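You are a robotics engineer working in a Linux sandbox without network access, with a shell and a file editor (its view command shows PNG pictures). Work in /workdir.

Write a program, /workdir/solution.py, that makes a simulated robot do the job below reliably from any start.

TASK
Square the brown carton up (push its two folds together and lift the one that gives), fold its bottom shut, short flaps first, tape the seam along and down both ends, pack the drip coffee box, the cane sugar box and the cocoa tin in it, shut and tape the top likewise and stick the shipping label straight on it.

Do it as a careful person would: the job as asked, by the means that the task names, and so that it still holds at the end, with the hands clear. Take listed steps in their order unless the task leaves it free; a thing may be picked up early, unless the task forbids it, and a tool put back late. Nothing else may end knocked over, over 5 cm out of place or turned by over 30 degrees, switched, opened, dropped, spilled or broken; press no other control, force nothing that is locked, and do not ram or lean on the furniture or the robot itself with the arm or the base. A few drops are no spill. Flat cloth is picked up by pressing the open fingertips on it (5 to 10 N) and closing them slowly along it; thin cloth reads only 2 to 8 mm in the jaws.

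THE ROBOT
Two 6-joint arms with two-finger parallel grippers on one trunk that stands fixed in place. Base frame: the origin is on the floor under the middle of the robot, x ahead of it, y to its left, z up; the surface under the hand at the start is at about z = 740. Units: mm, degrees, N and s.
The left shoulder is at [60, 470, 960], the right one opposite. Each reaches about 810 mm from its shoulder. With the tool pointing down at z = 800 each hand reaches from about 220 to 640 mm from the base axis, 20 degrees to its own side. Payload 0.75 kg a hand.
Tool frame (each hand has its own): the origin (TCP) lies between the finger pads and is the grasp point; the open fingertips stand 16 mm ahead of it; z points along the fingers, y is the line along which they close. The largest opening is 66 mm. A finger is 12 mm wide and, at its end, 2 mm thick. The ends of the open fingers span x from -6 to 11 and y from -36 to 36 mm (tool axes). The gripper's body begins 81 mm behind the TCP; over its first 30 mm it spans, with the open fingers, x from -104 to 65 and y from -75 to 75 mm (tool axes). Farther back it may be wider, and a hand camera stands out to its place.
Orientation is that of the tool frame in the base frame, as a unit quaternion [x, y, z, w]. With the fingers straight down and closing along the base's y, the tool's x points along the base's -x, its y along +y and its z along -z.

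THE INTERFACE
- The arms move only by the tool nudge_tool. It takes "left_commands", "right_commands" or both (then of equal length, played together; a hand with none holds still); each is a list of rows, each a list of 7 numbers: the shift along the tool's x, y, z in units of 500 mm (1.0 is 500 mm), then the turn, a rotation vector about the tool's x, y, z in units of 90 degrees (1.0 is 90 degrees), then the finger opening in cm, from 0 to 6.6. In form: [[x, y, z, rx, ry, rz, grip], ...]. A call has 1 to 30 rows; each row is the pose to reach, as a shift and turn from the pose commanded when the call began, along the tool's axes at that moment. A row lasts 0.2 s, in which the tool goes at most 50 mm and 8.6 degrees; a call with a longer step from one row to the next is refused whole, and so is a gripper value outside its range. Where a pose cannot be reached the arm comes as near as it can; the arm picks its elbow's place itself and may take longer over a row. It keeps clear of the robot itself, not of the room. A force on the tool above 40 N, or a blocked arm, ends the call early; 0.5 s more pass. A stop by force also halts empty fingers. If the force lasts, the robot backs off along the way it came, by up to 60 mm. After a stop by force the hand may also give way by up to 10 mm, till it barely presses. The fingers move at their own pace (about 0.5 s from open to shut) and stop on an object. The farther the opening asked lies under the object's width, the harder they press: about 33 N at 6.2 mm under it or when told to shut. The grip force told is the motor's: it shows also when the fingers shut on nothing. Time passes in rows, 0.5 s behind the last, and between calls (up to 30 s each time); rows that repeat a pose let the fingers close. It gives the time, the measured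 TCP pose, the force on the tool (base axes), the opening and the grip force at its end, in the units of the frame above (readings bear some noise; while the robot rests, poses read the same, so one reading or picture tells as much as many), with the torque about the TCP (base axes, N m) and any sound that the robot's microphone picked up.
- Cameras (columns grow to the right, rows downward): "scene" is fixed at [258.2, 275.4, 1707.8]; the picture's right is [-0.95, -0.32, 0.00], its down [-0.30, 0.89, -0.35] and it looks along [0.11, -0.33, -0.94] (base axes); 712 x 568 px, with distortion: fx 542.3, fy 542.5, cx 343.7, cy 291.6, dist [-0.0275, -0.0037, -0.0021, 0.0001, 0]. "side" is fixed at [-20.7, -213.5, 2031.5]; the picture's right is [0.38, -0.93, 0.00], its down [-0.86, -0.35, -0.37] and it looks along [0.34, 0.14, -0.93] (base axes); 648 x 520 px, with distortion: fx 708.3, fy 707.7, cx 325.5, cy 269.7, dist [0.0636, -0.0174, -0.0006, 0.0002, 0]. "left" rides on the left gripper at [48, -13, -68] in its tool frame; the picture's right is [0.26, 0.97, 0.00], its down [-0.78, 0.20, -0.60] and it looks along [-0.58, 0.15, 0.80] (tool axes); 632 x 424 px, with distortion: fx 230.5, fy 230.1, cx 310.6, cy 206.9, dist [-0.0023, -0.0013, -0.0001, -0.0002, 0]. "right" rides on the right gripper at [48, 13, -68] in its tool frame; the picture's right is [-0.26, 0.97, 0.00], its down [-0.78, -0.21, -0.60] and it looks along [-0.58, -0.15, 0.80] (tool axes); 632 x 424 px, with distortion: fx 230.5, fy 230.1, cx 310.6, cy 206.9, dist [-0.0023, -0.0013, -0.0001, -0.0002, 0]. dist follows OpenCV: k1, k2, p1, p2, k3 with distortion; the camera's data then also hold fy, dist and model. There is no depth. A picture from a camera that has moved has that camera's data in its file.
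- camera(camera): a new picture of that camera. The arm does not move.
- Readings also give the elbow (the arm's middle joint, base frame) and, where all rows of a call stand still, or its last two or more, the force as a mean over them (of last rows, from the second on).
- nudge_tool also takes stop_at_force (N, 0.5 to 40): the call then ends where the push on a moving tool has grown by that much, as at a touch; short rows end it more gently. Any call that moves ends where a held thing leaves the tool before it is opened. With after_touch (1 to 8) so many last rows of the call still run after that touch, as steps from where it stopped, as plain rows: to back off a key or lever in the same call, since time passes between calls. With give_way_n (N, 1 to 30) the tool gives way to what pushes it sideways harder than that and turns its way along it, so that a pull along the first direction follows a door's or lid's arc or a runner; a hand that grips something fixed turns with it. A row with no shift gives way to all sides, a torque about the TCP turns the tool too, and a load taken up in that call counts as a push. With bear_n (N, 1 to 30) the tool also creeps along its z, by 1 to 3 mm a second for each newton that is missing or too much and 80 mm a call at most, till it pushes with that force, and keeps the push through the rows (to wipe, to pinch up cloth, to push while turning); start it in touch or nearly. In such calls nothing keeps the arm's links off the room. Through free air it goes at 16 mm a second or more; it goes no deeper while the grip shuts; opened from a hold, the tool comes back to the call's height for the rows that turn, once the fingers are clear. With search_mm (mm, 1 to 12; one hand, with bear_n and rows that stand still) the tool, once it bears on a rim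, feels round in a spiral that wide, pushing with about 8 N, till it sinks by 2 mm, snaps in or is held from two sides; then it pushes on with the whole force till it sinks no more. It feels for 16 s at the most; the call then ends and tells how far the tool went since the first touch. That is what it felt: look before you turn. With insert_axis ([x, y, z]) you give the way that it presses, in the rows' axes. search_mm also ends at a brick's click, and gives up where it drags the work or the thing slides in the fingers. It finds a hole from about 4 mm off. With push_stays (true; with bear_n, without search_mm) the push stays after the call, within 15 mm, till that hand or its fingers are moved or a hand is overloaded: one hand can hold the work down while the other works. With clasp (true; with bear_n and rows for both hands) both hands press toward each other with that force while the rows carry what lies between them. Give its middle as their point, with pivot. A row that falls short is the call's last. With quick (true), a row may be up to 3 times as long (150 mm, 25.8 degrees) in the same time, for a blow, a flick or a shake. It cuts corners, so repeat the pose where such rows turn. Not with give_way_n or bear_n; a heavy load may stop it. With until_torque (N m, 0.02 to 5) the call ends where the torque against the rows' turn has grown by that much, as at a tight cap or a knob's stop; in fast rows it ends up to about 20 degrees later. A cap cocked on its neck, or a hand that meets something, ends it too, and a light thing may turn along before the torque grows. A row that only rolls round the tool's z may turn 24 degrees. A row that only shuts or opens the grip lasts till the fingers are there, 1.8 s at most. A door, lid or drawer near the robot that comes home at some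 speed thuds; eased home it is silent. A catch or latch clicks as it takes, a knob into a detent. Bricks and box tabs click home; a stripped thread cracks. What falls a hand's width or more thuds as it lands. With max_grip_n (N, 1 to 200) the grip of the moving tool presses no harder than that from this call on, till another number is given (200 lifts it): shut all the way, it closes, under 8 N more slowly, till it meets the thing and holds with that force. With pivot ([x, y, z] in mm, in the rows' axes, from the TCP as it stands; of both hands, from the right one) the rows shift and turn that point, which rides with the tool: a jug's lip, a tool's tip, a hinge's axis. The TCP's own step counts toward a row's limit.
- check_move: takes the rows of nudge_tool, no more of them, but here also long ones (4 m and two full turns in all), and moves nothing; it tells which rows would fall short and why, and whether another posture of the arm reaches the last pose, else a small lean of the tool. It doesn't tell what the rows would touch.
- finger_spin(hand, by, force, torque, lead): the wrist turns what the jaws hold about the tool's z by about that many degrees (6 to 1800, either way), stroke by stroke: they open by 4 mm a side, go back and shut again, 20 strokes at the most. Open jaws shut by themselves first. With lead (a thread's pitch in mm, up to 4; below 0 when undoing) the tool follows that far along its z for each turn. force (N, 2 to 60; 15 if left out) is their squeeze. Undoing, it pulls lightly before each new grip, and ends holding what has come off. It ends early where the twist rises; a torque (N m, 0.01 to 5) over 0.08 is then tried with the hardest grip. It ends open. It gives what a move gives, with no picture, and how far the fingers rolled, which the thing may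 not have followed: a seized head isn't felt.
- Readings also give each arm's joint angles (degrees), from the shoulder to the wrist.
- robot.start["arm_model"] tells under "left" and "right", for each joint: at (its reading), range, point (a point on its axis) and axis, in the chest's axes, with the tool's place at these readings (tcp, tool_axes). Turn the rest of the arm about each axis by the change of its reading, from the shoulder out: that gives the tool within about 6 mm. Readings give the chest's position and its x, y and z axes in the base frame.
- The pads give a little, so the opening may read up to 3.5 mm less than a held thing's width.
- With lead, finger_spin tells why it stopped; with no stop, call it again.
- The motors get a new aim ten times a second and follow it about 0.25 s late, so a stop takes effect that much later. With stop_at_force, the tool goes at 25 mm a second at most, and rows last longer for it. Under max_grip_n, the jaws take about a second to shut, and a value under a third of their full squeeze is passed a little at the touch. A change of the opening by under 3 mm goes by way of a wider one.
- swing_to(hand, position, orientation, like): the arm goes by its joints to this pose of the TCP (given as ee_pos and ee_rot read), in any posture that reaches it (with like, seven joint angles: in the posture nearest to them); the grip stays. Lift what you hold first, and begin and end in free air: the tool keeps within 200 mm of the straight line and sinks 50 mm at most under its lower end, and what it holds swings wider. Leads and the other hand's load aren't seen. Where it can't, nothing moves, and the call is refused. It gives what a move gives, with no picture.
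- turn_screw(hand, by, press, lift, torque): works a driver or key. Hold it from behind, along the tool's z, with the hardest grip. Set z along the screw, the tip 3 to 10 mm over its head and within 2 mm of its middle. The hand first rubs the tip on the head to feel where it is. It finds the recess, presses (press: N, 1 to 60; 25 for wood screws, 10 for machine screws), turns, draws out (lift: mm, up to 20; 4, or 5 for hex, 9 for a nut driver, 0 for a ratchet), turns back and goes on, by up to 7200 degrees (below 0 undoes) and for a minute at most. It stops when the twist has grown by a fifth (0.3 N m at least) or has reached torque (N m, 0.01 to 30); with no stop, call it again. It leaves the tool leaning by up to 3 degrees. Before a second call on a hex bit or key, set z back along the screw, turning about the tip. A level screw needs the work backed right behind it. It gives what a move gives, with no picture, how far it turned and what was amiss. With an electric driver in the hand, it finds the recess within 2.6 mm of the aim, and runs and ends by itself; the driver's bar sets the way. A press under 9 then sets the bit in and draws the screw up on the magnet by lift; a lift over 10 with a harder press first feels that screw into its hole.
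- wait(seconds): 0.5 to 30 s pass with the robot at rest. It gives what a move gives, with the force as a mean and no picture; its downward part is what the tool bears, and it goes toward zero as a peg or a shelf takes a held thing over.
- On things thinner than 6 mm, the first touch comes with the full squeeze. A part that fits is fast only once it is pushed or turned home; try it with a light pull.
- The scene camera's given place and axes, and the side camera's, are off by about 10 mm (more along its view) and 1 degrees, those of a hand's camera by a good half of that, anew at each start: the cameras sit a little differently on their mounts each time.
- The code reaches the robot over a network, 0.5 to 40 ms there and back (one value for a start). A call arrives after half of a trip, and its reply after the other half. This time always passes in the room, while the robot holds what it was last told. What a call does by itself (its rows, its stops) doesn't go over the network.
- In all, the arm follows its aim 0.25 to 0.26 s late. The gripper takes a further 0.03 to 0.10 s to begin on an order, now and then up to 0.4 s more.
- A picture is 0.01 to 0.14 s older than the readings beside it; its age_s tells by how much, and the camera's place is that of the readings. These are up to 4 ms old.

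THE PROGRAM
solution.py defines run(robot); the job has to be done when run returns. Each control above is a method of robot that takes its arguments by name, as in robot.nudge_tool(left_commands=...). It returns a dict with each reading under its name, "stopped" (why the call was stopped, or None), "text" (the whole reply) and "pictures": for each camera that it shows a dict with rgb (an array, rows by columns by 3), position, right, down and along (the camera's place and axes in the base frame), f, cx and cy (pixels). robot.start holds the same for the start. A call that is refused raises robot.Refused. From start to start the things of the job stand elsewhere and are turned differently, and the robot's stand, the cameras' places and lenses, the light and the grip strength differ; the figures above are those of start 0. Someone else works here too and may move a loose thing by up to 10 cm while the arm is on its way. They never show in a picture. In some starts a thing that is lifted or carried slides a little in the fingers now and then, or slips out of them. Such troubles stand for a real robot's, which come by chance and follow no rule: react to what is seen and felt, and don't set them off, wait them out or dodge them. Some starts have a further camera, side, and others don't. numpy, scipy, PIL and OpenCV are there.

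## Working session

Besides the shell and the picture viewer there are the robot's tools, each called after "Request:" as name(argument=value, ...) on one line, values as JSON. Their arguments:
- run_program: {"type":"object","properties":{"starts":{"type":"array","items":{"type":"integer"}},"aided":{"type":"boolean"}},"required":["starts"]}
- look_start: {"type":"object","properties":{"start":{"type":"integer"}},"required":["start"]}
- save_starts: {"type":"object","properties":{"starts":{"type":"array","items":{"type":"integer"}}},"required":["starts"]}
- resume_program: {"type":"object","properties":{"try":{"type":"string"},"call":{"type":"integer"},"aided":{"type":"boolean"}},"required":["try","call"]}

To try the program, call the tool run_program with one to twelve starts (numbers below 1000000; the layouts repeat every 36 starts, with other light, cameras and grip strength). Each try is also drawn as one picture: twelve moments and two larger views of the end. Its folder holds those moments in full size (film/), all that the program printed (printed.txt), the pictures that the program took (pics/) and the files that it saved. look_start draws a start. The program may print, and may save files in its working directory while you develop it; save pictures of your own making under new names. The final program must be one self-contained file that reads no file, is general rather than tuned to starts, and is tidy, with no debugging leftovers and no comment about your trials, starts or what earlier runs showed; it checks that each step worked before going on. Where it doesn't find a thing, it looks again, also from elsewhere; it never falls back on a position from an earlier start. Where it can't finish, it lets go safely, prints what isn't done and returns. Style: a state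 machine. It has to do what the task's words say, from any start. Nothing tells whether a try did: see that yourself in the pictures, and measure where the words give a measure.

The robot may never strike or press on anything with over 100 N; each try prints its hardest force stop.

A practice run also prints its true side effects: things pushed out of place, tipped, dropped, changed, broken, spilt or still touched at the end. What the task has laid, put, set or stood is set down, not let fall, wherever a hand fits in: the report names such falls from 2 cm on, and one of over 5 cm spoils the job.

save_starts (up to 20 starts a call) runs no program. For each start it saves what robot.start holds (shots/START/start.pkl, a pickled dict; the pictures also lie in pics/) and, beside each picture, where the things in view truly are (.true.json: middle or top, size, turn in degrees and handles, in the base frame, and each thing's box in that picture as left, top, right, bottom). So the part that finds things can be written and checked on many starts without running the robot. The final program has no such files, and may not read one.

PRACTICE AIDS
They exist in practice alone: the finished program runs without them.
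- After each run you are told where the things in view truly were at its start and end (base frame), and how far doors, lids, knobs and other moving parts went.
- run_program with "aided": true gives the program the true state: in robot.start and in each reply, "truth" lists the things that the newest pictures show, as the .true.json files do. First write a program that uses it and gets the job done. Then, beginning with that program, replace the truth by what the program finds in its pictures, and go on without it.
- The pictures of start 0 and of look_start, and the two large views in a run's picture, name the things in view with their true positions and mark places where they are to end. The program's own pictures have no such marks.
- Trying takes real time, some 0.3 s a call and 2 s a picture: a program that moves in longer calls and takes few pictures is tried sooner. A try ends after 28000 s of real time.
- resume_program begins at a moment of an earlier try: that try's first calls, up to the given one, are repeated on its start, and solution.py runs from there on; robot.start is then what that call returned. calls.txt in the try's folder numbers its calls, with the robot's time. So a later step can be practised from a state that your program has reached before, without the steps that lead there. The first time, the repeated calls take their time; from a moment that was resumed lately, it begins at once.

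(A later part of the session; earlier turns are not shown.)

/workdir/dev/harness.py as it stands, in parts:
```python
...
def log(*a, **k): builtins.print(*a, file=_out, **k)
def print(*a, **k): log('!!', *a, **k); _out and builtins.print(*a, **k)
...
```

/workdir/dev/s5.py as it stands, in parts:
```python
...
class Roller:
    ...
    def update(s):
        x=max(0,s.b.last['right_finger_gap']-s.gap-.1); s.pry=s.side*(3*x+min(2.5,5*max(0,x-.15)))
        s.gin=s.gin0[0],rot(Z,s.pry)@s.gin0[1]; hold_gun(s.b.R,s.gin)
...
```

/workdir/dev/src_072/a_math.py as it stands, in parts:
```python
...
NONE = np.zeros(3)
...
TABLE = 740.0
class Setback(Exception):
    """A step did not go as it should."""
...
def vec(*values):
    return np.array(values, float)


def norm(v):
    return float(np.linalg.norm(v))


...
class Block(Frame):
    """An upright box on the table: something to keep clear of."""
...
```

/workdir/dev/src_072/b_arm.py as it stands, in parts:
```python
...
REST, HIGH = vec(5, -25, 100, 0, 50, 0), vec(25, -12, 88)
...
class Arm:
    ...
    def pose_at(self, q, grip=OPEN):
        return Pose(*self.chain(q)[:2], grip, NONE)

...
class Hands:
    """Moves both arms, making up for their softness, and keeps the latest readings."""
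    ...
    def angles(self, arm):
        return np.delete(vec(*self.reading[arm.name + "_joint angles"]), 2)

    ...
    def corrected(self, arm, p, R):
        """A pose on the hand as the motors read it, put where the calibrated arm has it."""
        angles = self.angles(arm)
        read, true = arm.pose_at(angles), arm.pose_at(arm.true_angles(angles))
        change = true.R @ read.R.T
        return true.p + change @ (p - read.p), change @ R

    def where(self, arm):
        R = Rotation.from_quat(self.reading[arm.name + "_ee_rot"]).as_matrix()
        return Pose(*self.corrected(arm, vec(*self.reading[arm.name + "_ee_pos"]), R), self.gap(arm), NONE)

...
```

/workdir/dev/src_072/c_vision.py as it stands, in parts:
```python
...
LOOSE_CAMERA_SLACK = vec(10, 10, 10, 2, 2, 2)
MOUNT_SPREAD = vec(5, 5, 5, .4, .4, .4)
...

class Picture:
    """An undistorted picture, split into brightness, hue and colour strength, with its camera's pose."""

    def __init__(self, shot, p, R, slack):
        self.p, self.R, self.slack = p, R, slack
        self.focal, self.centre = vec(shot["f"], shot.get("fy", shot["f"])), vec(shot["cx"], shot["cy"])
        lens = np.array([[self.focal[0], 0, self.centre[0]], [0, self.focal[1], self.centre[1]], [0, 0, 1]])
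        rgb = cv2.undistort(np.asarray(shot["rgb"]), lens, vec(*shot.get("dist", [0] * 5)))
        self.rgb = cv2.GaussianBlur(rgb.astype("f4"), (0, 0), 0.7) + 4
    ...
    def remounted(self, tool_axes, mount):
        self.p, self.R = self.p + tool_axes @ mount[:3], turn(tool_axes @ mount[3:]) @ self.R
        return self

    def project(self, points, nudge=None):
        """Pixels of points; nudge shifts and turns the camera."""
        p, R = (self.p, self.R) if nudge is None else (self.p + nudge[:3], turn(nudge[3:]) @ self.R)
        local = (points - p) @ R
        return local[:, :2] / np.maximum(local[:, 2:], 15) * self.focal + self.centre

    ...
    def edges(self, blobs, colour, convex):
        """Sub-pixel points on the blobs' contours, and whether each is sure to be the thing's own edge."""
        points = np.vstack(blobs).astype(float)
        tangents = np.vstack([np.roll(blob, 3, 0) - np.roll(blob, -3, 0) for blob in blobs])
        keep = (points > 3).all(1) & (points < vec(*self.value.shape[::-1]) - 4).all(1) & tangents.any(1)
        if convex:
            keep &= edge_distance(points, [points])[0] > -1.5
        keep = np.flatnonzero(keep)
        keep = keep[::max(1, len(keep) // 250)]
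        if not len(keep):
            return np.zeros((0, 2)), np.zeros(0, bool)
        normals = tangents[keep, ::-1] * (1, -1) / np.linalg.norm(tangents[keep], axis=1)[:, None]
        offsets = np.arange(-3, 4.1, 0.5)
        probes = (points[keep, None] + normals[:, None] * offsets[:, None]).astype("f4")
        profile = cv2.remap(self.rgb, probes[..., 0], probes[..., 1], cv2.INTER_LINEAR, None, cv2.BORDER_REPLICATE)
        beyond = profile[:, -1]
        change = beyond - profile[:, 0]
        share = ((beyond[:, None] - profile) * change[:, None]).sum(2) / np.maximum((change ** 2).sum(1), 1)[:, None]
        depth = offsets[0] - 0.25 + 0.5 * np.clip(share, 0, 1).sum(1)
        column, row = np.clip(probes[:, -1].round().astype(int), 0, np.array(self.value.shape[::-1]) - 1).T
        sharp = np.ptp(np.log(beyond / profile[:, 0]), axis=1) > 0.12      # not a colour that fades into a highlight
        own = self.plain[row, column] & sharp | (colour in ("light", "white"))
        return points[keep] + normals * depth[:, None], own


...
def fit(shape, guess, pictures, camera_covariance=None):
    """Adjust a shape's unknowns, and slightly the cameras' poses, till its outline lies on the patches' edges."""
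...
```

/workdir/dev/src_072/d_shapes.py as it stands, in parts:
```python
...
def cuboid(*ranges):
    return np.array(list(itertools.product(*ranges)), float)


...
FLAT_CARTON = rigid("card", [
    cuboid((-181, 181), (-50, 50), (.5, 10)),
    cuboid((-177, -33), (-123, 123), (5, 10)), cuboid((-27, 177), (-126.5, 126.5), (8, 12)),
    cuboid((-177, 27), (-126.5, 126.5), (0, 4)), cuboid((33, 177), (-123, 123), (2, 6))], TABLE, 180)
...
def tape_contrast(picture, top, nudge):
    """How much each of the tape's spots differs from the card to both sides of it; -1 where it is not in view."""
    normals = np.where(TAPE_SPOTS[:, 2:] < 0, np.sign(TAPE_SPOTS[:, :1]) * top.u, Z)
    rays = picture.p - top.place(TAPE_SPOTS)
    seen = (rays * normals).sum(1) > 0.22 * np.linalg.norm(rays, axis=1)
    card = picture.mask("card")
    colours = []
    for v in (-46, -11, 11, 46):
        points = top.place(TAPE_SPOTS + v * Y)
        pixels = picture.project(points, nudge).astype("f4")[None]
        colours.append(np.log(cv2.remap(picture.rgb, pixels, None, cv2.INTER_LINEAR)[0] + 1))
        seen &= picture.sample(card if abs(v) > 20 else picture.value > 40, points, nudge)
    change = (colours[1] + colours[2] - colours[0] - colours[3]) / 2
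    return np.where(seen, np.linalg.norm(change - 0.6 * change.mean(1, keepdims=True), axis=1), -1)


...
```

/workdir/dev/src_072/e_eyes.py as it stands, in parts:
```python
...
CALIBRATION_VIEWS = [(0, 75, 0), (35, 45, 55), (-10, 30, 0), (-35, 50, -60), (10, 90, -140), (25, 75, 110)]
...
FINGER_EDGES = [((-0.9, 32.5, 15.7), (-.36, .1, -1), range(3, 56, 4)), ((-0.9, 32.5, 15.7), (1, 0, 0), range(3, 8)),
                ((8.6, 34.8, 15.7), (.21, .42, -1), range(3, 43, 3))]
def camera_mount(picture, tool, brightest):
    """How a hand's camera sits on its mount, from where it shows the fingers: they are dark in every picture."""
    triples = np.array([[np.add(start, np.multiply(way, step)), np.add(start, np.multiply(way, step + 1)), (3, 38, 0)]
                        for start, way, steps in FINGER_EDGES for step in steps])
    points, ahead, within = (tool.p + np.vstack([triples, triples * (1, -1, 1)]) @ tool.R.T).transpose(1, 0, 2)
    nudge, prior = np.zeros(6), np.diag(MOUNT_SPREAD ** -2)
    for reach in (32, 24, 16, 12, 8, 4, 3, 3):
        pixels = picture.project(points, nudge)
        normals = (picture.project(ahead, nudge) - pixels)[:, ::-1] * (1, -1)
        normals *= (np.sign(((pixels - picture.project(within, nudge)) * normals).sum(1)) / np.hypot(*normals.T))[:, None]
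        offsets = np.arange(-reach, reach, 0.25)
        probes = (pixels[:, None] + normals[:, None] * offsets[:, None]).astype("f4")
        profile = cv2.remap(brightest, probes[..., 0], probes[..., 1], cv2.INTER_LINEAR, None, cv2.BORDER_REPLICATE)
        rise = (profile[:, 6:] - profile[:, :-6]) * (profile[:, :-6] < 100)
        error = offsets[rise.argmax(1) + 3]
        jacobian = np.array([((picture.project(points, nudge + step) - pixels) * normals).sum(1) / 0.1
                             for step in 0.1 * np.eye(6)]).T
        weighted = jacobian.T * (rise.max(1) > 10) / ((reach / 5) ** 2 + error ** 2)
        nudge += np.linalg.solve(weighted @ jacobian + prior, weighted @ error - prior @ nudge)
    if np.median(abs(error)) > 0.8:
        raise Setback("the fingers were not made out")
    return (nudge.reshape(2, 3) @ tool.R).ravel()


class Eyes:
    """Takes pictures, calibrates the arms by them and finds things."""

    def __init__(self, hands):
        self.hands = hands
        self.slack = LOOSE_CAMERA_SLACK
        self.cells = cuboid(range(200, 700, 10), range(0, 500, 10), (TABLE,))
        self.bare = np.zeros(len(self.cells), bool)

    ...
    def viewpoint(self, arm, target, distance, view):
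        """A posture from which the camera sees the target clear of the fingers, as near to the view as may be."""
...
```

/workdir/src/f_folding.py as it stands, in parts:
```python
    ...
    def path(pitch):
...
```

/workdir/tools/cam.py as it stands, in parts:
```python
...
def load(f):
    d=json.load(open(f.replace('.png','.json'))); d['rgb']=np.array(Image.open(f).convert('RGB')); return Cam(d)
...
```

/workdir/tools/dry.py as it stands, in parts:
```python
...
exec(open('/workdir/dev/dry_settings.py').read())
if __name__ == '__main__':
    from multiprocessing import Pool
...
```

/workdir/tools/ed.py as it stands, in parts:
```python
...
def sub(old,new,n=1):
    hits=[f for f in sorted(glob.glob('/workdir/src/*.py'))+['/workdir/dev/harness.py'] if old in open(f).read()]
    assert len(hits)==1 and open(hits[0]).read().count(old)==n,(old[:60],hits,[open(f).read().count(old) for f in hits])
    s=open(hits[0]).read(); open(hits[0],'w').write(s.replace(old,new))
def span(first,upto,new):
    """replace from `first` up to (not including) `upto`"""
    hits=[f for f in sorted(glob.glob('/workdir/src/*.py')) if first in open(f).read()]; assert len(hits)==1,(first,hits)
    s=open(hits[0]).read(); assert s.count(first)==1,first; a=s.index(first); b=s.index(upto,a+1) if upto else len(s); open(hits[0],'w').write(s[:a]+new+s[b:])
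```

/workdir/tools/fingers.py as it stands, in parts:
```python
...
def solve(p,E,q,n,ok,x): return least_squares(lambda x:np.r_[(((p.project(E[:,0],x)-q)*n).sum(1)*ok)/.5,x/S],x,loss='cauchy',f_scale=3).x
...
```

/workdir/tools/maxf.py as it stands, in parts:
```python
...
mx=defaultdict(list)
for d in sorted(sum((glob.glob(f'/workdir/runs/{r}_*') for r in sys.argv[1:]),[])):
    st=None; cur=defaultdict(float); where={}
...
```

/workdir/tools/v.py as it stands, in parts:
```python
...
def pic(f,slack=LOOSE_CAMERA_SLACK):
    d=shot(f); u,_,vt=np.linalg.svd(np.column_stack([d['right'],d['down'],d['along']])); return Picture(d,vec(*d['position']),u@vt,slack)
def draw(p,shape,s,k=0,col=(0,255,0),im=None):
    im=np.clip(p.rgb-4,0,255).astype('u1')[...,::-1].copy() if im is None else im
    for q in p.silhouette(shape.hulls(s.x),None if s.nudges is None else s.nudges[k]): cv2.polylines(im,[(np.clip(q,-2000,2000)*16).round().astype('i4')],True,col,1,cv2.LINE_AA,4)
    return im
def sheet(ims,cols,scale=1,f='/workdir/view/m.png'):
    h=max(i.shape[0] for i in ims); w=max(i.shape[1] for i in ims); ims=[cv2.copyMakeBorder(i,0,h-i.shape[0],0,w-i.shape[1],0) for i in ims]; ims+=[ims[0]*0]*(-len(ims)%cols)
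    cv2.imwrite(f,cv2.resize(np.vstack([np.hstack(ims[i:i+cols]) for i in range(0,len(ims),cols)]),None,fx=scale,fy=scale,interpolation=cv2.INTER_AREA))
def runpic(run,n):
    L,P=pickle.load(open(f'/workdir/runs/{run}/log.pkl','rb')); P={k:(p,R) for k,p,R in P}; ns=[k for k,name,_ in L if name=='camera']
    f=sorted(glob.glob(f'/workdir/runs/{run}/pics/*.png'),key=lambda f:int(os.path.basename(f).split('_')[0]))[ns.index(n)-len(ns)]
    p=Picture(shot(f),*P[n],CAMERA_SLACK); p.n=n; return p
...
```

View /workdir/runs/072_start27/film.png

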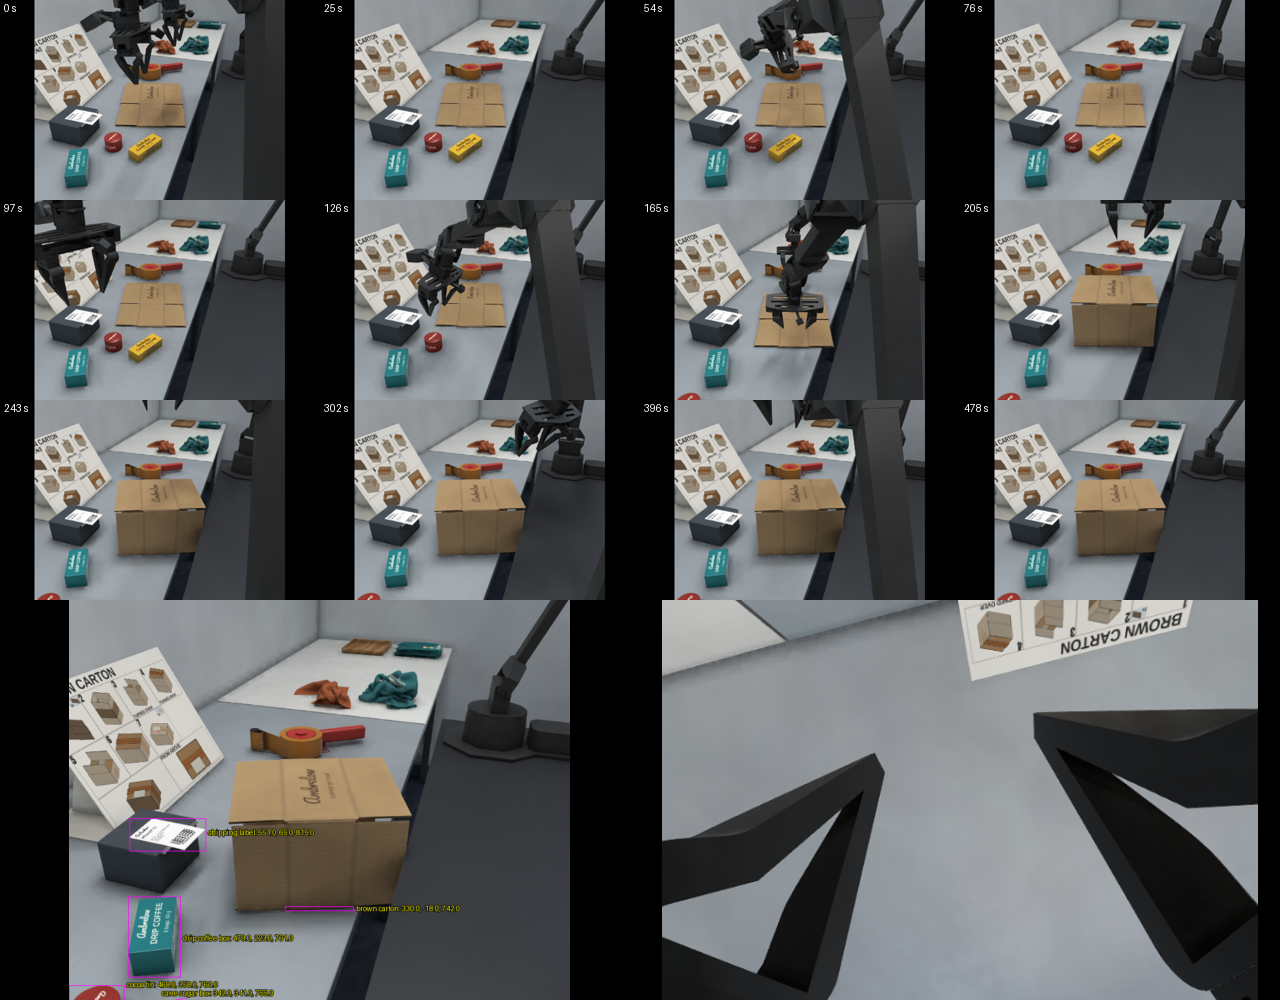

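```bash
cd /workdir && cat > dev/t_cal42.py <<'E'
exec(open('/workdir/tools/v.py').read())
run=sys.argv[1]; a,b=int(sys.argv[2]),int(sys.argv[3]); flat=vec(*map(float,sys.argv[4:7]))
L,P=pickle.load(open(f'/workdir/runs/{run}/log.pkl','rb'))
ims=[]
for k,name,r in L:
    if name=='camera' and a<k<=b:
        p=runpic(run,k); p.slack=LOOSE_CAMERA_SLACK; s=fit(FLAT_CARTON,flat,[p]); print(k,p.p,'%.2f'%s.quality,s.x); ims.append(draw(p,FLAT_CARTON,s))
sheet(ims,4,0.6)
E
python3 dev/t_cal42.py 072_start42 5 34 341.2 -307.2 -105.7; head -36 runs/072_start42/calls.txt | cut -c1-100 | awk '{print $1,$2,$3,$4}' | tr '\n' ';'
```

```text
9 [ 219.7  -43.3 1060.3] 0.99 [ 364.4 -292.4 -100. ]
12 [332.4 -19.8 959. ] 0.86 [ 365.3 -303.5 -100.5]
16 [156.6 -93.1 965.9] 0.98 [ 363.7 -294.1  -97.8]
19 [ 279.9 -118.4 1045.1] 0.99 [ 367.9 -297.5 -100.7]
24 [ 174.5 -380.  1050.4] 0.99 [ 344.5 -311.4 -105.3]
28 [ 433.9 -328.8 1087.7] 0.99 [ 349.  -296.9 -105.3]
32 [ 251.7 -293.5 1090.3] 0.99 [ 338.9 -304.1 -105.7]
1 1.9 s swing_to;2 3.3 s swing_to;3 4.8 s swing_to;4 5.8 s wait;5 5.9 s camera;6 7.6 s swing_to;7 9.7 s swing_to;8 10.7 s wait;9 10.7 s camera;10 12.5 s swing_to;11 13.5 s wait;12 13.6 s camera;13 15.5 s swing_to;14 17.5 s swing_to;15 18.5 s wait;16 18.5 s camera;17 20.6 s swing_to;18 21.7 s wait;19 21.7 s camera;20 23.7 s swing_to;21 24.9 s swing_to;22 26.4 s swing_to;23 27.4 s wait;24 27.5 s camera;25 29.4 s swing_to;26 31.1 s swing_to;27 32.2 s wait;28 32.2 s camera;29 34.6 s swing_to;30 36.9 s swing_to;31 37.9 s wait;32 38.0 s camera;33 39.6 s swing_to;34 40.9 s swing_to;35 42.3 s swing_to;36 43.4 s wait;
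```

View /workdir/view/m.png

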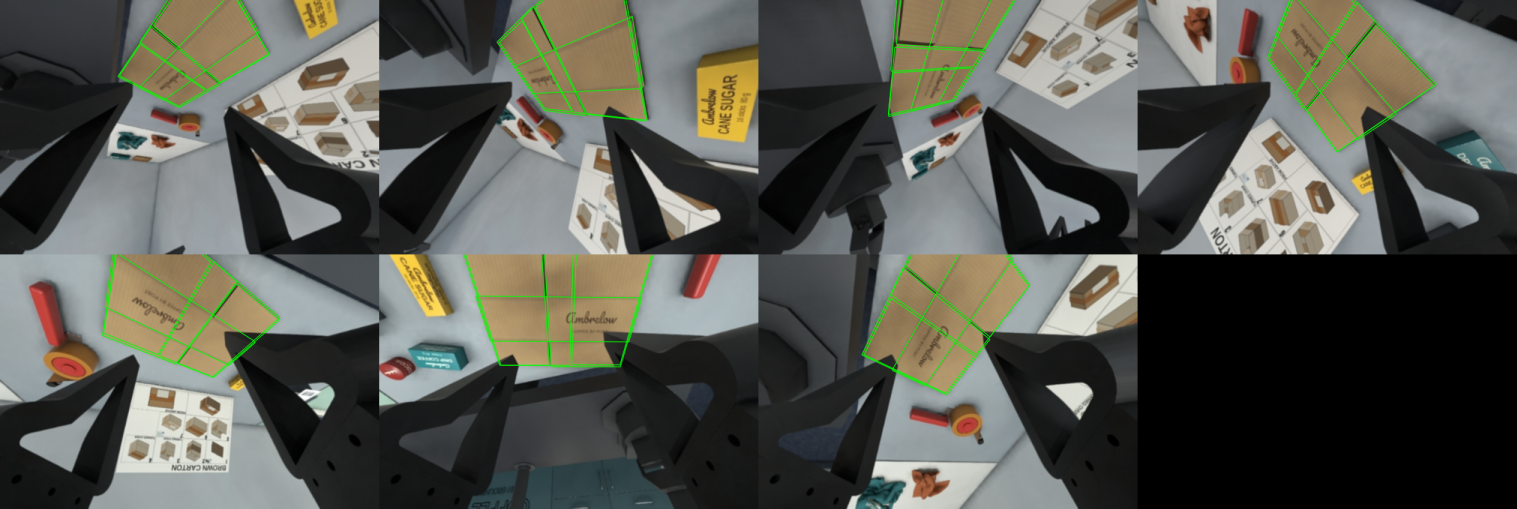

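```bash
cd /workdir && grep -h '  cal ' runs/060_*/out.txt runs/070_*/out.txt runs/072_*/out.txt | sed -E 's/\[ +/[/g; s/ +/ /g' | awk '{printf "%-75s", $0; if (NR%2==0) print ""}'; cat > dev/t_mount.py <<'E'
exec(open('/workdir/tools/v.py').read())
def rawpics(run,a,b):
    L,P=pickle.load(open(f'/workdir/runs/{run}/log.pkl','rb')); ns=[k for k,name,_ in L if name=='camera']
    fs=sorted(glob.glob(f'/workdir/runs/{run}/pics/*.png'),key=lambda f:int(os.path.basename(f).split('_')[0]))[-len(ns):]
    out=[]; r={}
    for k,name,x in L:
        r.update(x)
        if name=='camera' and a<k<=b:
            f=fs[ns.index(k)]; side=os.path.basename(f).split('_')[1][:-4]
            if side in('left','right'):
                h=Hands(type('R',(),dict(start=r))); arm=getattr(h,side); p=pic(f); p.p,p.R=h.corrected(arm,p.p,p.R); p.n=k; out.append((side,p,h.where(arm),h.angles(arm)))
    return out
if __name__=='__main__':
  ims=[]
  for run,a,b in [('072_start27',28,50),('070_start27',5,25),('072_start37',5,25),('072_start40',5,25)]:
    own=[(p,t) for s,p,t,_ in rawpics(run,a,b) if s=='left']
    br=np.max([p.value for p,_ in own],axis=0); p,tool=own[0]
    try: m=camera_mount(p,tool,br)
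    except Setback as e: print(e); continue
    print(run,m); p.remounted(tool.R,m); im=np.dstack([np.clip(br*1.3,0,255).astype('u1')]*3)
    pts=np.array([np.add(s,np.multiply(w,k)) for s,w,st in FINGER_EDGES for k in st]); pts=tool.p+np.vstack([pts,pts*(1,-1,1)])@tool.R.T
    for q in p.project(pts): cv2.circle(im,tuple((q*16).round().astype(int)),20,(0,0,255),-1,cv2.LINE_AA,4)
    ims.append(im)
  sheet(ims,2,1.2)
E
python3 dev/t_mount.py
```

```text
 cal left [0.8 -0.5 0.3 -3.9 -0.2 1.3] [-2.6 -0.6 3.1 0.1 0.3 -0.4]         cal right [-0.2 0. -0.7 2.2 -0. 3. ] [1.5 -0.9 -6.4 -0.8 0.1 0.7]         
 cal left [-0.1 -0.3 0.3 -1.9 1.5 0.4] [-4.4 -2.9 9.6 -0.5 -0.6 0.2]        cal right [0.8 -0. -0.5 -0.8 -0.4 1.5] [-4.5 -0.1 -7.8 -0.4 0.1 -0.2]     
 cal left [-0.5 -0.7 1. 2.5 -2.6 1. ] [3. 4.3 -4.9 -0.2 0.5 -0.2]           cal right [-0.3 -0.2 -0.1 -0.6 0.9 2. ] [3.6 1. 6.4 -0.2 0.5 0.9]         
 cal left [-1.5 -1.4 1.1 2.8 1.6 -5.1] [0.1 -0.1 -5.3 0.3 0.1 -0.3]         cal right [-0.6 -0.2 -0.3 2.8 0.1 -3. ] [-4.9 -0.1 10.2 -0.1 -0. 0.5]     
 cal left [0.4 -0.4 0.4 -1.7 -0.4 -0.2] [1.5 4.5 -3.9 0.4 -0.2 -0.4]        cal right [1.1 -0.1 -0.1 -2.4 -0.4 1.4] [3.4 2. -8.5 -0.8 0.3 0.7]        
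 cal left [-0.1 -0.9 0.8 0.8 -0.3 -6.7] [-7.7 3.2 5.3 0.2 -0.5 -0.3]        cal right [0.1 0.4 -1. -0.5 2.7 -1.2] [0.4 3. -4.3 -0.2 -0. 0. ]          
 cal left [0.4 -0.5 0.8 -2.5 0. -0.1] [12.4 -0.2 -16.3 -0.2 -0.4 0.2]       cal right [-0.5 -0.2 -0.3 2.4 0.3 -0.8] [-8. 2.7 12.4 -0.1 -0.2 0.6]      
 cal left [-0.2 -0.4 0.3 -0.1 1.5 1. ] [-1.6 -0.8 7.2 -0.6 -0.1 0.7]        cal right [0.1 -0.1 -0.3 -0.1 1.3 1.7] [0.8 -1.4 0.7 -0.4 -0.4 0.4]       
 cal left [0.2 -1. 0.5 -0.3 0. -2.1] [4.9 -2.4 -1.1 0.4 0.2 -0.1]           cal right [-0.3 -0.3 -0.3 1.9 1. -0.1] [9. 1.3 -3.6 -0.3 0.3 0.2]         
 cal left [0.5 -0.5 -0. 0.7 -0.8 1.2] [4.5 -1. -3.9 -0.1 -0. -0.3]          cal right [0.7 -0.1 -0. -3.3 1.2 -0.6] [3.2 1. -3.4 0.5 -0.3 0.1]         
 cal left [-0.6 -0.5 0.2 1.4 -1.1 -0.7] [-1.2 11. -1.1 -0.3 -0.1 0. ]       cal right [1.2 0. -0.4 -2.9 -1.1 3.4] [-10.7 -1.5 7.4 -0.1 -0.3 -0.1]     
 cal left [-0.5 -0.7 0.4 1.6 0.4 -4.5] [-0.3 -0.8 -3.4 0. -0.1 0.4]         cal right [-0.9 -0. -0.5 1.5 2.2 -0.2] [-3.4 -3.9 8.2 -0.5 -0.7 -0.3]     
 cal left [-0.3 -0.8 0.2 1.2 -0.6 0.3] [0.6 -1.3 -4.9 0.2 -0.1 -0.3]        cal right [-0.2 -0.5 -0. 0.8 -1.1 -0.6] [8.7 3. -3.4 0.2 0.1 0.3]         
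 cal left [0.7 -0.5 0.8 -2.3 -0.8 3.2] [-2.6 7. 6.5 0.1 0.5 0. ]            cal right [-0.5 -0.2 -0.4 2.4 0.5 2.7] [1.3 2.1 3.8 -0.3 0.1 -0.2]        
 cal left [-0.8 -0.5 0.4 0.7 -1.1 1.1] [4.7 -0.8 1.6 0.2 0.4 -0.2]          cal right [0.8 -0.2 -0.2 -0.7 -3.4 0.1] [-0.8 4.2 0.3 -0. -0. 0.1]        
 cal left [-0.4 -1. 0.4 1.9 -2. 0.8] [-1.1 2.9 4.1 -0. 0.4 -0.3]            cal right [1.2 0.3 -0.6 -3.9 -0.4 2.3] [-0.8 -1.8 -0.4 -0. 0.1 0.1]       
 cal left [-1.3 -2. 1.2 3.8 2.9 2.2] [2.7 -10.7 -7.5 0. -0.5 0.1]           cal right [-0.5 -0.2 -0.3 2.1 2.6 0.7] [-7.3 -1.7 0.4 -0.1 -0.4 -0.4]     
 cal left [0.1 -0.1 0.2 -2.6 2.9 -0.4] [-1.8 -6.2 -2.2 -0.4 0.1 -0.2]       cal right [1.9 -0.1 -0.3 -3.1 0.4 -3.6] [2.1 4.1 5. -0.4 -0.2 -0.1]       
 cal left [-0.1 -0.6 0.6 -1. -2.5 -2.2] [-4.8 6.1 5.3 0.2 -0.8 -0.3]        cal right [0.3 0.1 -0.7 -0.7 -1.9 0.3] [-3.6 -6.1 5. -0.6 -0.4 -0.2]      
 cal left [-0.9 -0.6 0.4 1.1 -0.6 1.8] [-6.5 -0.3 4.2 -0.2 -0.8 0. ]        cal right [0.6 0.1 -0.8 -0.3 -2. -1.6] [-5.2 -6.9 3.6 0.1 -0.3 0.6]       
 cal left [-0.9 -1. 0.5 2.2 1.7 -0.6] [8.3 -2.9 -10.5 0.3 0.2 -0.4]         cal right [-0. -0.3 -0.2 0.7 1.3 -1. ] [5.5 6. -4.3 -0.3 0.2 0.7]         
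 cal left [1. -0.5 0.5 -3.9 -0.3 1.4] [-2.9 0.9 1.4 -0.2 -0.3 -0.4]         cal right [-0.2 0.1 -0.6 2.2 -0.1 3. ] [4.1 4.2 0.5 -0.1 -0.2 0.6]        
 cal left [0.7 -0.9 0.6 0. -0.1 -0.5] [-2.4 2. 2.9 0.5 -0. -0.2]            cal right [0.9 0.2 -0.3 -3.6 3.6 1.5] [-5. 2.9 -2.8 0.2 0.1 -0.6]         
 cal left [-0.6 -0.4 0.1 -1.1 1.3 3.2] [-0.4 -6.3 -2.3 0.1 0. 0.2]          cal right [0.7 -0. -0.3 -0.3 -2.3 5.2] [6.2 1.8 -0.7 0.1 0. -0.4]         
 cal left [-1.4 -1.6 0.8 3.8 3. 3. ] [5. -11. -9.9 0. -0.6 1. ]             cal right [-0.4 -0.3 -0.2 2.1 2.6 0.7] [-7.7 -1.5 0.4 -0.1 -0.3 -0.3]     
 cal left [-0.9 -0.6 0.3 1.2 -0.5 1.7] [-6.6 -0.2 4.4 -0.2 -0.8 -0. ]       cal right [0.6 0.1 -0.8 -0.3 -1.9 -1.6] [-5.3 -6.6 3.6 0.1 -0.3 0.6]      
 cal left [-1. -0.7 0.6 0.9 3.6 0.2] [5.8 6.9 -0.5 0. 0.7 -0.5]             cal right [0.8 -0.2 -0.2 -0.4 0.6 1.8] [1.1 2.1 -3.6 -0.1 0.2 0.2]        
 cal left [-1.3 -1.1 0.7 3.6 -0.5 -1.1] [11.5 -1.7 -14.9 -0.1 -0.3 -0.8]    cal right [-0.2 -0.3 0. 0.2 -1. 0.8] [-1.6 0.7 7.1 -0.2 -0.2 0.3]         
 cal left [-0. -0.7 0.8 -0.3 -0.2 -0.4] [2.8 0.1 -4.4 -0.5 -0.5 -0.3]       cal right [0.1 -0.1 -0.3 -0.1 -0.1 0.9] [2.2 0.8 1.4 -0.6 -0.1 0.4]       
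 cal left [1.2 0.1 -0.4 -3.6 -1.1 -1.8] [-6.4 3.6 -0.5 -0.5 -0.3 0.4]       cal right [0.4 -0.1 -0.1 -1.6 -0.7 5.4] [1.6 -1.1 -3.4 0. -0.1 -0.2]      
 cal left [-0.7 -0.6 0.4 0.5 -0.7 -3.2] [-1.2 7.4 2.6 0. 0.1 -0.3]          cal right [-0.4 -0.4 -0.1 0.9 -1. 1. ] [-4.2 -1.8 -1.4 0.5 -0.8 -0. ]     
 cal left [-0.5 -0.9 0.5 1.5 0.4 -4.6] [2.6 6.3 0.2 0.3 0.9 -0.2]           cal right [-0.7 -0. -0.6 1.5 2.2 0. ] [1.4 -2.8 6.3 -0.4 -0.2 -0.3]       
 cal left [-2.3 -0.8 0.4 4.1 3.3 1.2] [5.2 -5.8 -4.9 -0.1 0.7 -0.2]         cal right [0.7 0.2 -0.8 0.3 -0.3 0.2] [2.4 -4.2 -0.7 -0.2 0.4 -0.3]       
 cal left [0. -0.3 0.3 -2. 1.5 0.7] [-4.2 -3. 1. 0.1 -0.5 -0.4]             cal right [0.9 -0. -0.3 -0.8 -0.5 1.7] [0.8 -3.7 1.6 0.2 0.5 -0.6]        
 cal left [0.2 -0.6 0.7 -0.9 1.1 -2. ] [2.1 -2.4 -4. 0.6 -1. -0.1]          cal right [-0.3 -0.4 -0.1 2. 1.3 4.2] [2.7 2. 8.3 -0.6 -0. 0.4]           
072_start27 [  4.9 -10.8  -9.4  -0.   -0.6   1. ]
070_start27 [  2.3 -10.2  -6.9  -0.1  -0.4   0. ]
072_start37 [ 5.7  6.7 -0.3  0.1  0.4 -0.4]
072_start40 [ 11.6  -2.  -14.6  -0.2  -0.3  -0.7]
```

View /workdir/view/m.png

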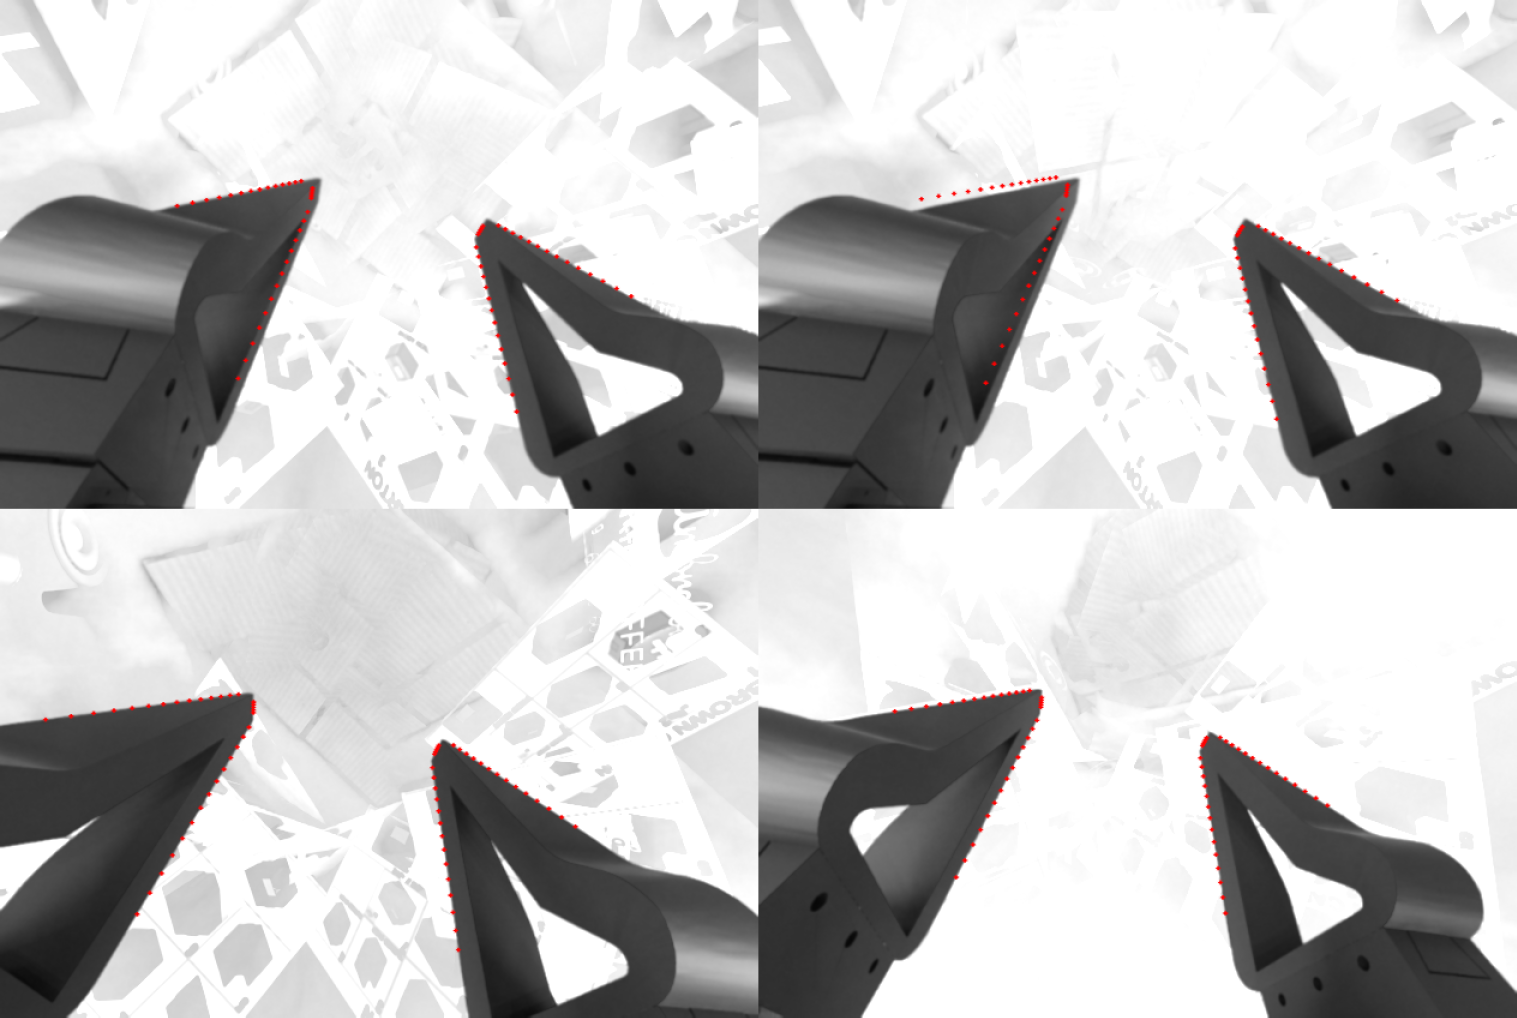

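```bash
cd /workdir && python3 - <<'E'
exec(open('/workdir/tools/ed.py').read())
span('''    nudge, prior = np.zeros(6), np.diag(MOUNT_SPREAD ** -2)''','''class Eyes:''','''    prior = np.diag(MOUNT_SPREAD ** -2)

    def settle(nudge):
        for reach in (32, 24, 16, 12, 8, 4, 3, 3):
            pixels = picture.project(points, nudge)
            normals = (picture.project(ahead, nudge) - pixels)[:, ::-1] * (1, -1)
            outward = np.sign(((pixels - picture.project(within, nudge)) * normals).sum(1))
            normals *= (outward / np.hypot(*normals.T))[:, None]
            offsets = np.arange(-reach, reach, 0.25)
            profile = read_off(brightest, pixels[:, None] + normals[:, None] * offsets[:, None])
            rise = (profile[:, 6:] - profile[:, :-6]) * (profile[:, :-6] < 100)
            error, found = offsets[rise.argmax(1) + 3], rise.max(1) > 10
            jacobian = np.array([((picture.project(points, nudge + step) - pixels) * normals).sum(1) / 0.1
                                 for step in 0.1 * np.eye(6)]).T
            weighted = jacobian.T * found / ((reach / 5) ** 2 + error ** 2)
            nudge = nudge + np.linalg.solve(weighted @ jacobian + prior, weighted @ error - prior @ nudge)
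        return (found / (1 + error ** 4)).mean(), nudge

    starts = (np.r_[tool.R @ shift, NONE] for shift in cuboid(*[(0, -8, 8)] * 3))
    agreement, nudge = max(map(settle, starts), key=lambda result: result[0])
    if agreement < 0.7:
        raise Setback("the fingers were not made out")
    return (nudge.reshape(2, 3) @ tool.R).ravel()


''')
sub('''class Picture:''','''def read_off(image, pixels):
    """An image's values at a grid of sub-pixel places."""
    return cv2.remap(image, pixels.astype("f4"), None, cv2.INTER_LINEAR, None, cv2.BORDER_REPLICATE)


class Picture:''')
sub('''        probes = (points[keep, None] + normals[:, None] * offsets[:, None]).astype("f4")
        profile = cv2.remap(self.rgb, probes[..., 0], probes[..., 1], cv2.INTER_LINEAR, None, cv2.BORDER_REPLICATE)
''','''        probes = points[keep, None] + normals[:, None] * offsets[:, None]
        profile = read_off(self.rgb, probes)
''')
sub('''        pixels = picture.project(points, nudge).astype("f4")[None]
        colours.append(np.log(cv2.remap(picture.rgb, pixels, None, cv2.INTER_LINEAR)[0] + 1))
''','''        colours.append(np.log(read_off(picture.rgb, picture.project(points, nudge)[None])[0] + 1))
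''')
E
cat > dev/t_mount2.py <<'E'
src=open('/workdir/dev/t_mount.py').read().split("if __name__")[0]; exec(src)
code=open('/workdir/src/e_eyes.py').read().replace("    agreement, nudge = max(map(settle, starts), key=lambda result: result[0])","    res=list(map(settle, starts)); agreement, nudge = max(res, key=lambda result: result[0]); RES[:]=res"); RES=[]; exec(code)
for run in sorted(sum((glob.glob(f'/workdir/runs/{r}_*') for r in sys.argv[1:]),[])):
    run=os.path.basename(run); end=[int(l.split()[1]) for l in open(f'/workdir/runs/{run}/out.txt') if l.startswith('#')][1]
    ps=rawpics(run,6,end); out=run.ljust(12)
    for side in('left','right'):
        own=[(p,t) for s,p,t,_ in ps if s==side]
        if not own: continue
        br=np.max([p.value for p,_ in own],axis=0); p,tool=own[0]; t=time.time()
        try: m=camera_mount(p,tool,br)
        except Setback as e: m=np.zeros(6)
        a=np.array([r[0] for r in RES]); k=a.argmax(); good=a>a.max()-.03
        out+=f' | {len(own)} best {a.max():.2f} first {a[0]:.2f} n {good.sum():2d} d0 {norm((RES[k][1]-RES[0][1])[:3]):4.1f} spread {max(norm((r[1]-RES[k][1])[:3]) for r,g in zip(RES,good) if g):.1f} '+str(m[:3].round().astype(int)).ljust(13)
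    print(out)
E
python3 dev/t_mount2.py 060 070 072
```

```text
060_start0   | 5 best 1.00 first 1.00 n 24 d0  0.1 spread 0.1 [-3 -1  3]    | 5 best 1.00 first 1.00 n 20 d0  0.0 spread 0.1 [ 1 -1 -6]   
060_start11  | 4 best 1.00 first 0.99 n 23 d0  0.0 spread 0.1 [-4 -3 10]    | 5 best 1.00 first 1.00 n 16 d0  0.0 spread 0.1 [-5  0 -8]   
060_start13  | 5 best 1.00 first 1.00 n 21 d0  0.0 spread 0.1 [ 3  4 -5]    | 4 best 1.00 first 1.00 n 24 d0  0.0 spread 0.1 [4 1 7]      
060_start15  | 5 best 0.99 first 0.99 n 23 d0  0.0 spread 0.1 [ 0  0 -5]    | 4 best 1.00 first 0.99 n 22 d0  0.0 spread 0.0 [-5  0 11]   
060_start16  | 4 best 1.00 first 1.00 n 22 d0  0.0 spread 0.1 [ 1  5 -4]    | 5 best 1.00 first 1.00 n 23 d0  0.0 spread 0.1 [ 3  2 -8]   
060_start17  | 5 best 1.00 first 1.00 n 21 d0  0.1 spread 0.1 [-8  3  6]    | 5 best 1.00 first 1.00 n 24 d0  0.0 spread 0.1 [ 0  3 -4]   
060_start19  | 5 best 1.00 first 1.00 n 14 d0  0.1 spread 0.2 [ 12   0 -16] | 5 best 1.00 first 1.00 n 19 d0  0.0 spread 0.1 [-8  3 13]   
060_start24  | 5 best 1.00 first 1.00 n 26 d0  0.1 spread 0.1 [-1 -1  7]    | 5 best 1.00 first 1.00 n 23 d0  0.0 spread 0.1 [ 1 -1  1]   
060_start25  | 5 best 1.00 first 1.00 n 24 d0  0.0 spread 0.1 [ 5 -3 -1]    | 5 best 1.00 first 1.00 n 24 d0  0.1 spread 0.1 [ 9  2 -3]   
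060_start28  | 4 best 1.00 first 1.00 n 24 d0  0.1 spread 0.1 [ 5 -1 -4]    | 5 best 1.00 first 1.00 n 24 d0  0.0 spread 0.1 [ 3  1 -3]   
060_start35  | 5 best 1.00 first 1.00 n 17 d0  0.0 spread 0.1 [-1 11 -1]    | 4 best 0.99 first 0.99 n 13 d0  0.0 spread 0.1 [-11  -1   7]
060_start9   | 5 best 1.00 first 1.00 n 22 d0  0.1 spread 0.1 [ 0 -1 -3]    | 5 best 1.00 first 1.00 n 23 d0  0.0 spread 0.0 [-4 -4  8]   
070_start20  | 4 best 1.00 first 1.00 n 22 d0  0.0 spread 0.1 [ 1 -1 -5]    | 5 best 1.00 first 0.99 n 23 d0  0.0 spread 0.1 [ 9  3 -3]   
070_start21  | 5 best 0.99 first 0.99 n 22 d0  0.0 spread 0.1 [-3  7  7]    | 5 best 1.00 first 1.00 n 27 d0  0.0 spread 0.1 [1 2 4]      
070_start23  | 5 best 1.00 first 1.00 n 21 d0  0.0 spread 0.1 [ 5 -1  2]    | 5 best 1.00 first 1.00 n 23 d0  0.0 spread 0.1 [-1  4  0]   
070_start26  | 5 best 1.00 first 1.00 n 25 d0  0.0 spread 0.1 [-1  3  4]    | 6 best 1.00 first 1.00 n 21 d0  0.0 spread 0.0 [-1 -2 -1]   
070_start27  | 5 best 0.99 first 0.42 n 14 d0  7.3 spread 0.1 [  5 -14 -13] | 5 best 1.00 first 1.00 n 14 d0  0.0 spread 0.0 [-7 -1  1]   
070_start30  | 4 best 1.00 first 1.00 n 23 d0  0.0 spread 0.1 [-2 -6 -2]    | 5 best 1.00 first 1.00 n 27 d0  0.0 spread 0.1 [2 4 5]      
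070_start31  | 5 best 1.00 first 1.00 n 23 d0  0.0 spread 0.1 [-5  6  6]    | 5 best 1.00 first 1.00 n 21 d0  0.0 spread 0.1 [-4 -6  5]   
070_start32  | 5 best 1.00 first 1.00 n 17 d0  0.0 spread 0.1 [-7 -1  4]    | 5 best 0.99 first 0.99 n 15 d0  0.1 spread 0.1 [-5 -7  4]   
070_start34  | 4 best 1.00 first 1.00 n 22 d0  0.1 spread 0.1 [  8  -3 -10] | 6 best 1.00 first 1.00 n 24 d0  0.1 spread 0.2 [ 6  6 -4]   
070_start36  | 5 best 1.00 first 1.00 n 22 d0  0.1 spread 0.1 [-3  1  2]    | 5 best 1.00 first 1.00 n 26 d0  0.0 spread 0.1 [4 4 1]      
070_start38  | 5 best 0.99 first 0.99 n 25 d0  0.0 spread 0.1 [-3  2  3]    | 4 best 1.00 first 1.00 n 17 d0  0.1 spread 0.1 [-5  3 -3]   
070_start39  | 5 best 1.00 first 1.00 n 23 d0  0.0 spread 0.1 [ 0 -6 -2]    | 5 best 1.00 first 1.00 n 24 d0  0.0 spread 0.1 [6 2 0]      
072_start27  | 5 best 0.99 first 0.43 n 13 d0  6.7 spread 0.1 [  5 -14 -13]
072_start32  | 5 best 1.00 first 1.00 n 17 d0  0.0 spread 0.1 [-7  0  4]    | 5 best 1.00 first 0.99 n 15 d0  0.0 spread 0.1 [-5 -7  4]   
072_start37  | 5 best 1.00 first 1.00 n 17 d0  0.1 spread 0.1 [6 7 0]       | 4 best 1.00 first 1.00 n 25 d0  0.0 spread 0.1 [ 1  2 -3]   
072_start40  | 4 best 1.00 first 1.00 n 12 d0  0.1 spread 0.1 [ 12  -2 -15] | 5 best 0.99 first 0.99 n 25 d0  0.0 spread 0.1 [-2  1  7]   
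072_start41  | 5 best 1.00 first 0.99 n 23 d0  0.1 spread 0.1 [ 3  0 -4]    | 4 best 1.00 first 1.00 n 26 d0  0.0 spread 0.1 [2 1 2]      
072_start42  | 4 best 1.00 first 1.00 n 22 d0  0.0 spread 0.1 [-1  3 -1]    | 3 best 1.00 first 1.00 n 17 d0  0.0 spread 0.1 [-3  4 -6]   
072_start43  | 5 best 1.00 first 1.00 n 14 d0  0.0 spread 0.0 [-7  4 -1]    | 5 best 1.00 first 1.00 n 21 d0  0.1 spread 0.1 [ 2 -1 -3]   
072_start44  | 5 best 1.00 first 1.00 n 23 d0  0.0 spread 0.1 [-1  7  3]    | 5 best 1.00 first 1.00 n 17 d0  0.0 spread 0.1 [-4 -1 -1]   
072_start45  | 5 best 1.00 first 1.00 n 24 d0  0.0 spread 0.1 [2 6 0]       | 5 best 1.00 first 1.00 n 26 d0  0.0 spread 0.1 [ 1 -3  7]   
072_start46  | 5 best 1.00 first 1.00 n 22 d0  0.1 spread 0.1 [ 5 -6 -5]    | 5 best 1.00 first 1.00 n 24 d0  0.1 spread 0.1 [ 2 -4  0]   
072_start47  | 4 best 1.00 first 1.00 n 20 d0  0.0 spread 0.1 [-4 -3  1]    | 5 best 1.00 first 1.00 n 23 d0  0.0 spread 0.1 [ 1 -4  2]   
072_start48  | 5 best 1.00 first 1.00 n 24 d0  0.1 spread 0.1 [ 2 -3 -4]    | 5 best 1.00 first 1.00 n 27 d0  0.1 spread 0.1 [3 2 8]      
```

```bash
cd /workdir && cat > dev/t_views.py <<'E'
exec(open('/workdir/tools/v.py').read())
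h=Hands(type('R',(),dict(start=pickle.load(open('shots/0/start.pkl','rb')))))
for a in h.arms: a.q=REST.copy(); a.goal=a.pose_at(REST)
e=Eyes(h)
V=CALIBRATION_VIEWS+[(45,70,-30),(-20,60,70),(20,35,-90),(-45,80,0),(60,50,0),(0,55,150),(-15,85,60)]
pl=[(x,y) for x in (310,345,400,460,530,580) for y in (-400,-310,-220,-130,-50)]
for arm in h.arms:
    print(arm.name)
    M=[]
    for v in V:
        row=[]
        for p in pl:
            h.blocks['carton']=Block(*p,-90,362,253,TABLE+12)
            row.append(e.viewpoint(arm,vec(*p,TABLE),360,v) is not None)
        M.append(row); print(str(v).ljust(18),' '.join(''.join('#' if r else '.' for r in row[i:i+5]) for i in range(0,30,5)))
    M=np.array(M)
    for n in (6,9,len(V)): print(str(n).ljust(18),' '.join(''.join('%x'%r for r in M[:n].sum(0)[i:i+5]) for i in range(0,30,5)))
E
python3 dev/t_views.py
```

```text
left
(0, 75, 0)         ##### ##### ##### ##### ##### #####
(35, 45, 55)       ##### ##### ##### ##### .#### .####
(-10, 30, 0)       ..... ..... ..... ..... ..... ###..
(-35, 50, -60)     .#... .#### .#### .#### .#### .####
(10, 90, -140)     ..### ..### ..### ..### ...## ...##
(25, 75, 110)      ##### ##### ##### .#### .#### .####
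(45, 70, -30)      ..### ..### ..### ...## ...## ...##
(-20, 60, 70)      .#### .#### .#### .#### .#### .####
(20, 35, -90)      ##### ##### ##### .#### .#### .####
(-45, 80, 0)       ...## ...## ...## ...## ...## ....#
(60, 50, 0)        ...## ...## ....# ....# ..... .....
(0, 55, 150)       ##### ##### ##### ##### ##### #####
(-15, 85, 60)      .#### .#### .#### .#### ..### ..###
6                  34444 34555 34555 24555 14455 25555
9                  46777 46888 46888 26788 16688 27788
13                 589bb 58acc 58abc 389bc 278bb 389ab
right
(0, 75, 0)         ##### ##### ##### ##### ##### #####
(35, 45, 55)       ..### ..### .#### ##### ##### #####
(-10, 30, 0)       ..... ..... ..... ..... ..... .....
(-35, 50, -60)     ..... ..... ##### ##### ##### #####
(10, 90, -140)     ##### ##### ##### ##### ##### #####
(25, 75, 110)      ##### ##### ##### ##### ##### #####
(45, 70, -30)      ##### ##### ##### ##### ##### #####
(-20, 60, 70)      ##### ##### ##### ##### ##### #####
(20, 35, -90)      ...## ..### ..### .#### ##### #####
(-45, 80, 0)       ##### ##### ##### ##### ##### #####
(60, 50, 0)        .#### ##### ##### ##### ##### #####
(0, 55, 150)       .#### ##### ##### ##### ##### #####
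(-15, 85, 60)      ##### ##### ##### ##### ##### #####
6                  33444 33444 45555 55555 55555 55555
9                  55677 55777 67888 78888 88888 88888
13                 79abb 99bbb abccc bcccc ccccc ccccc
```

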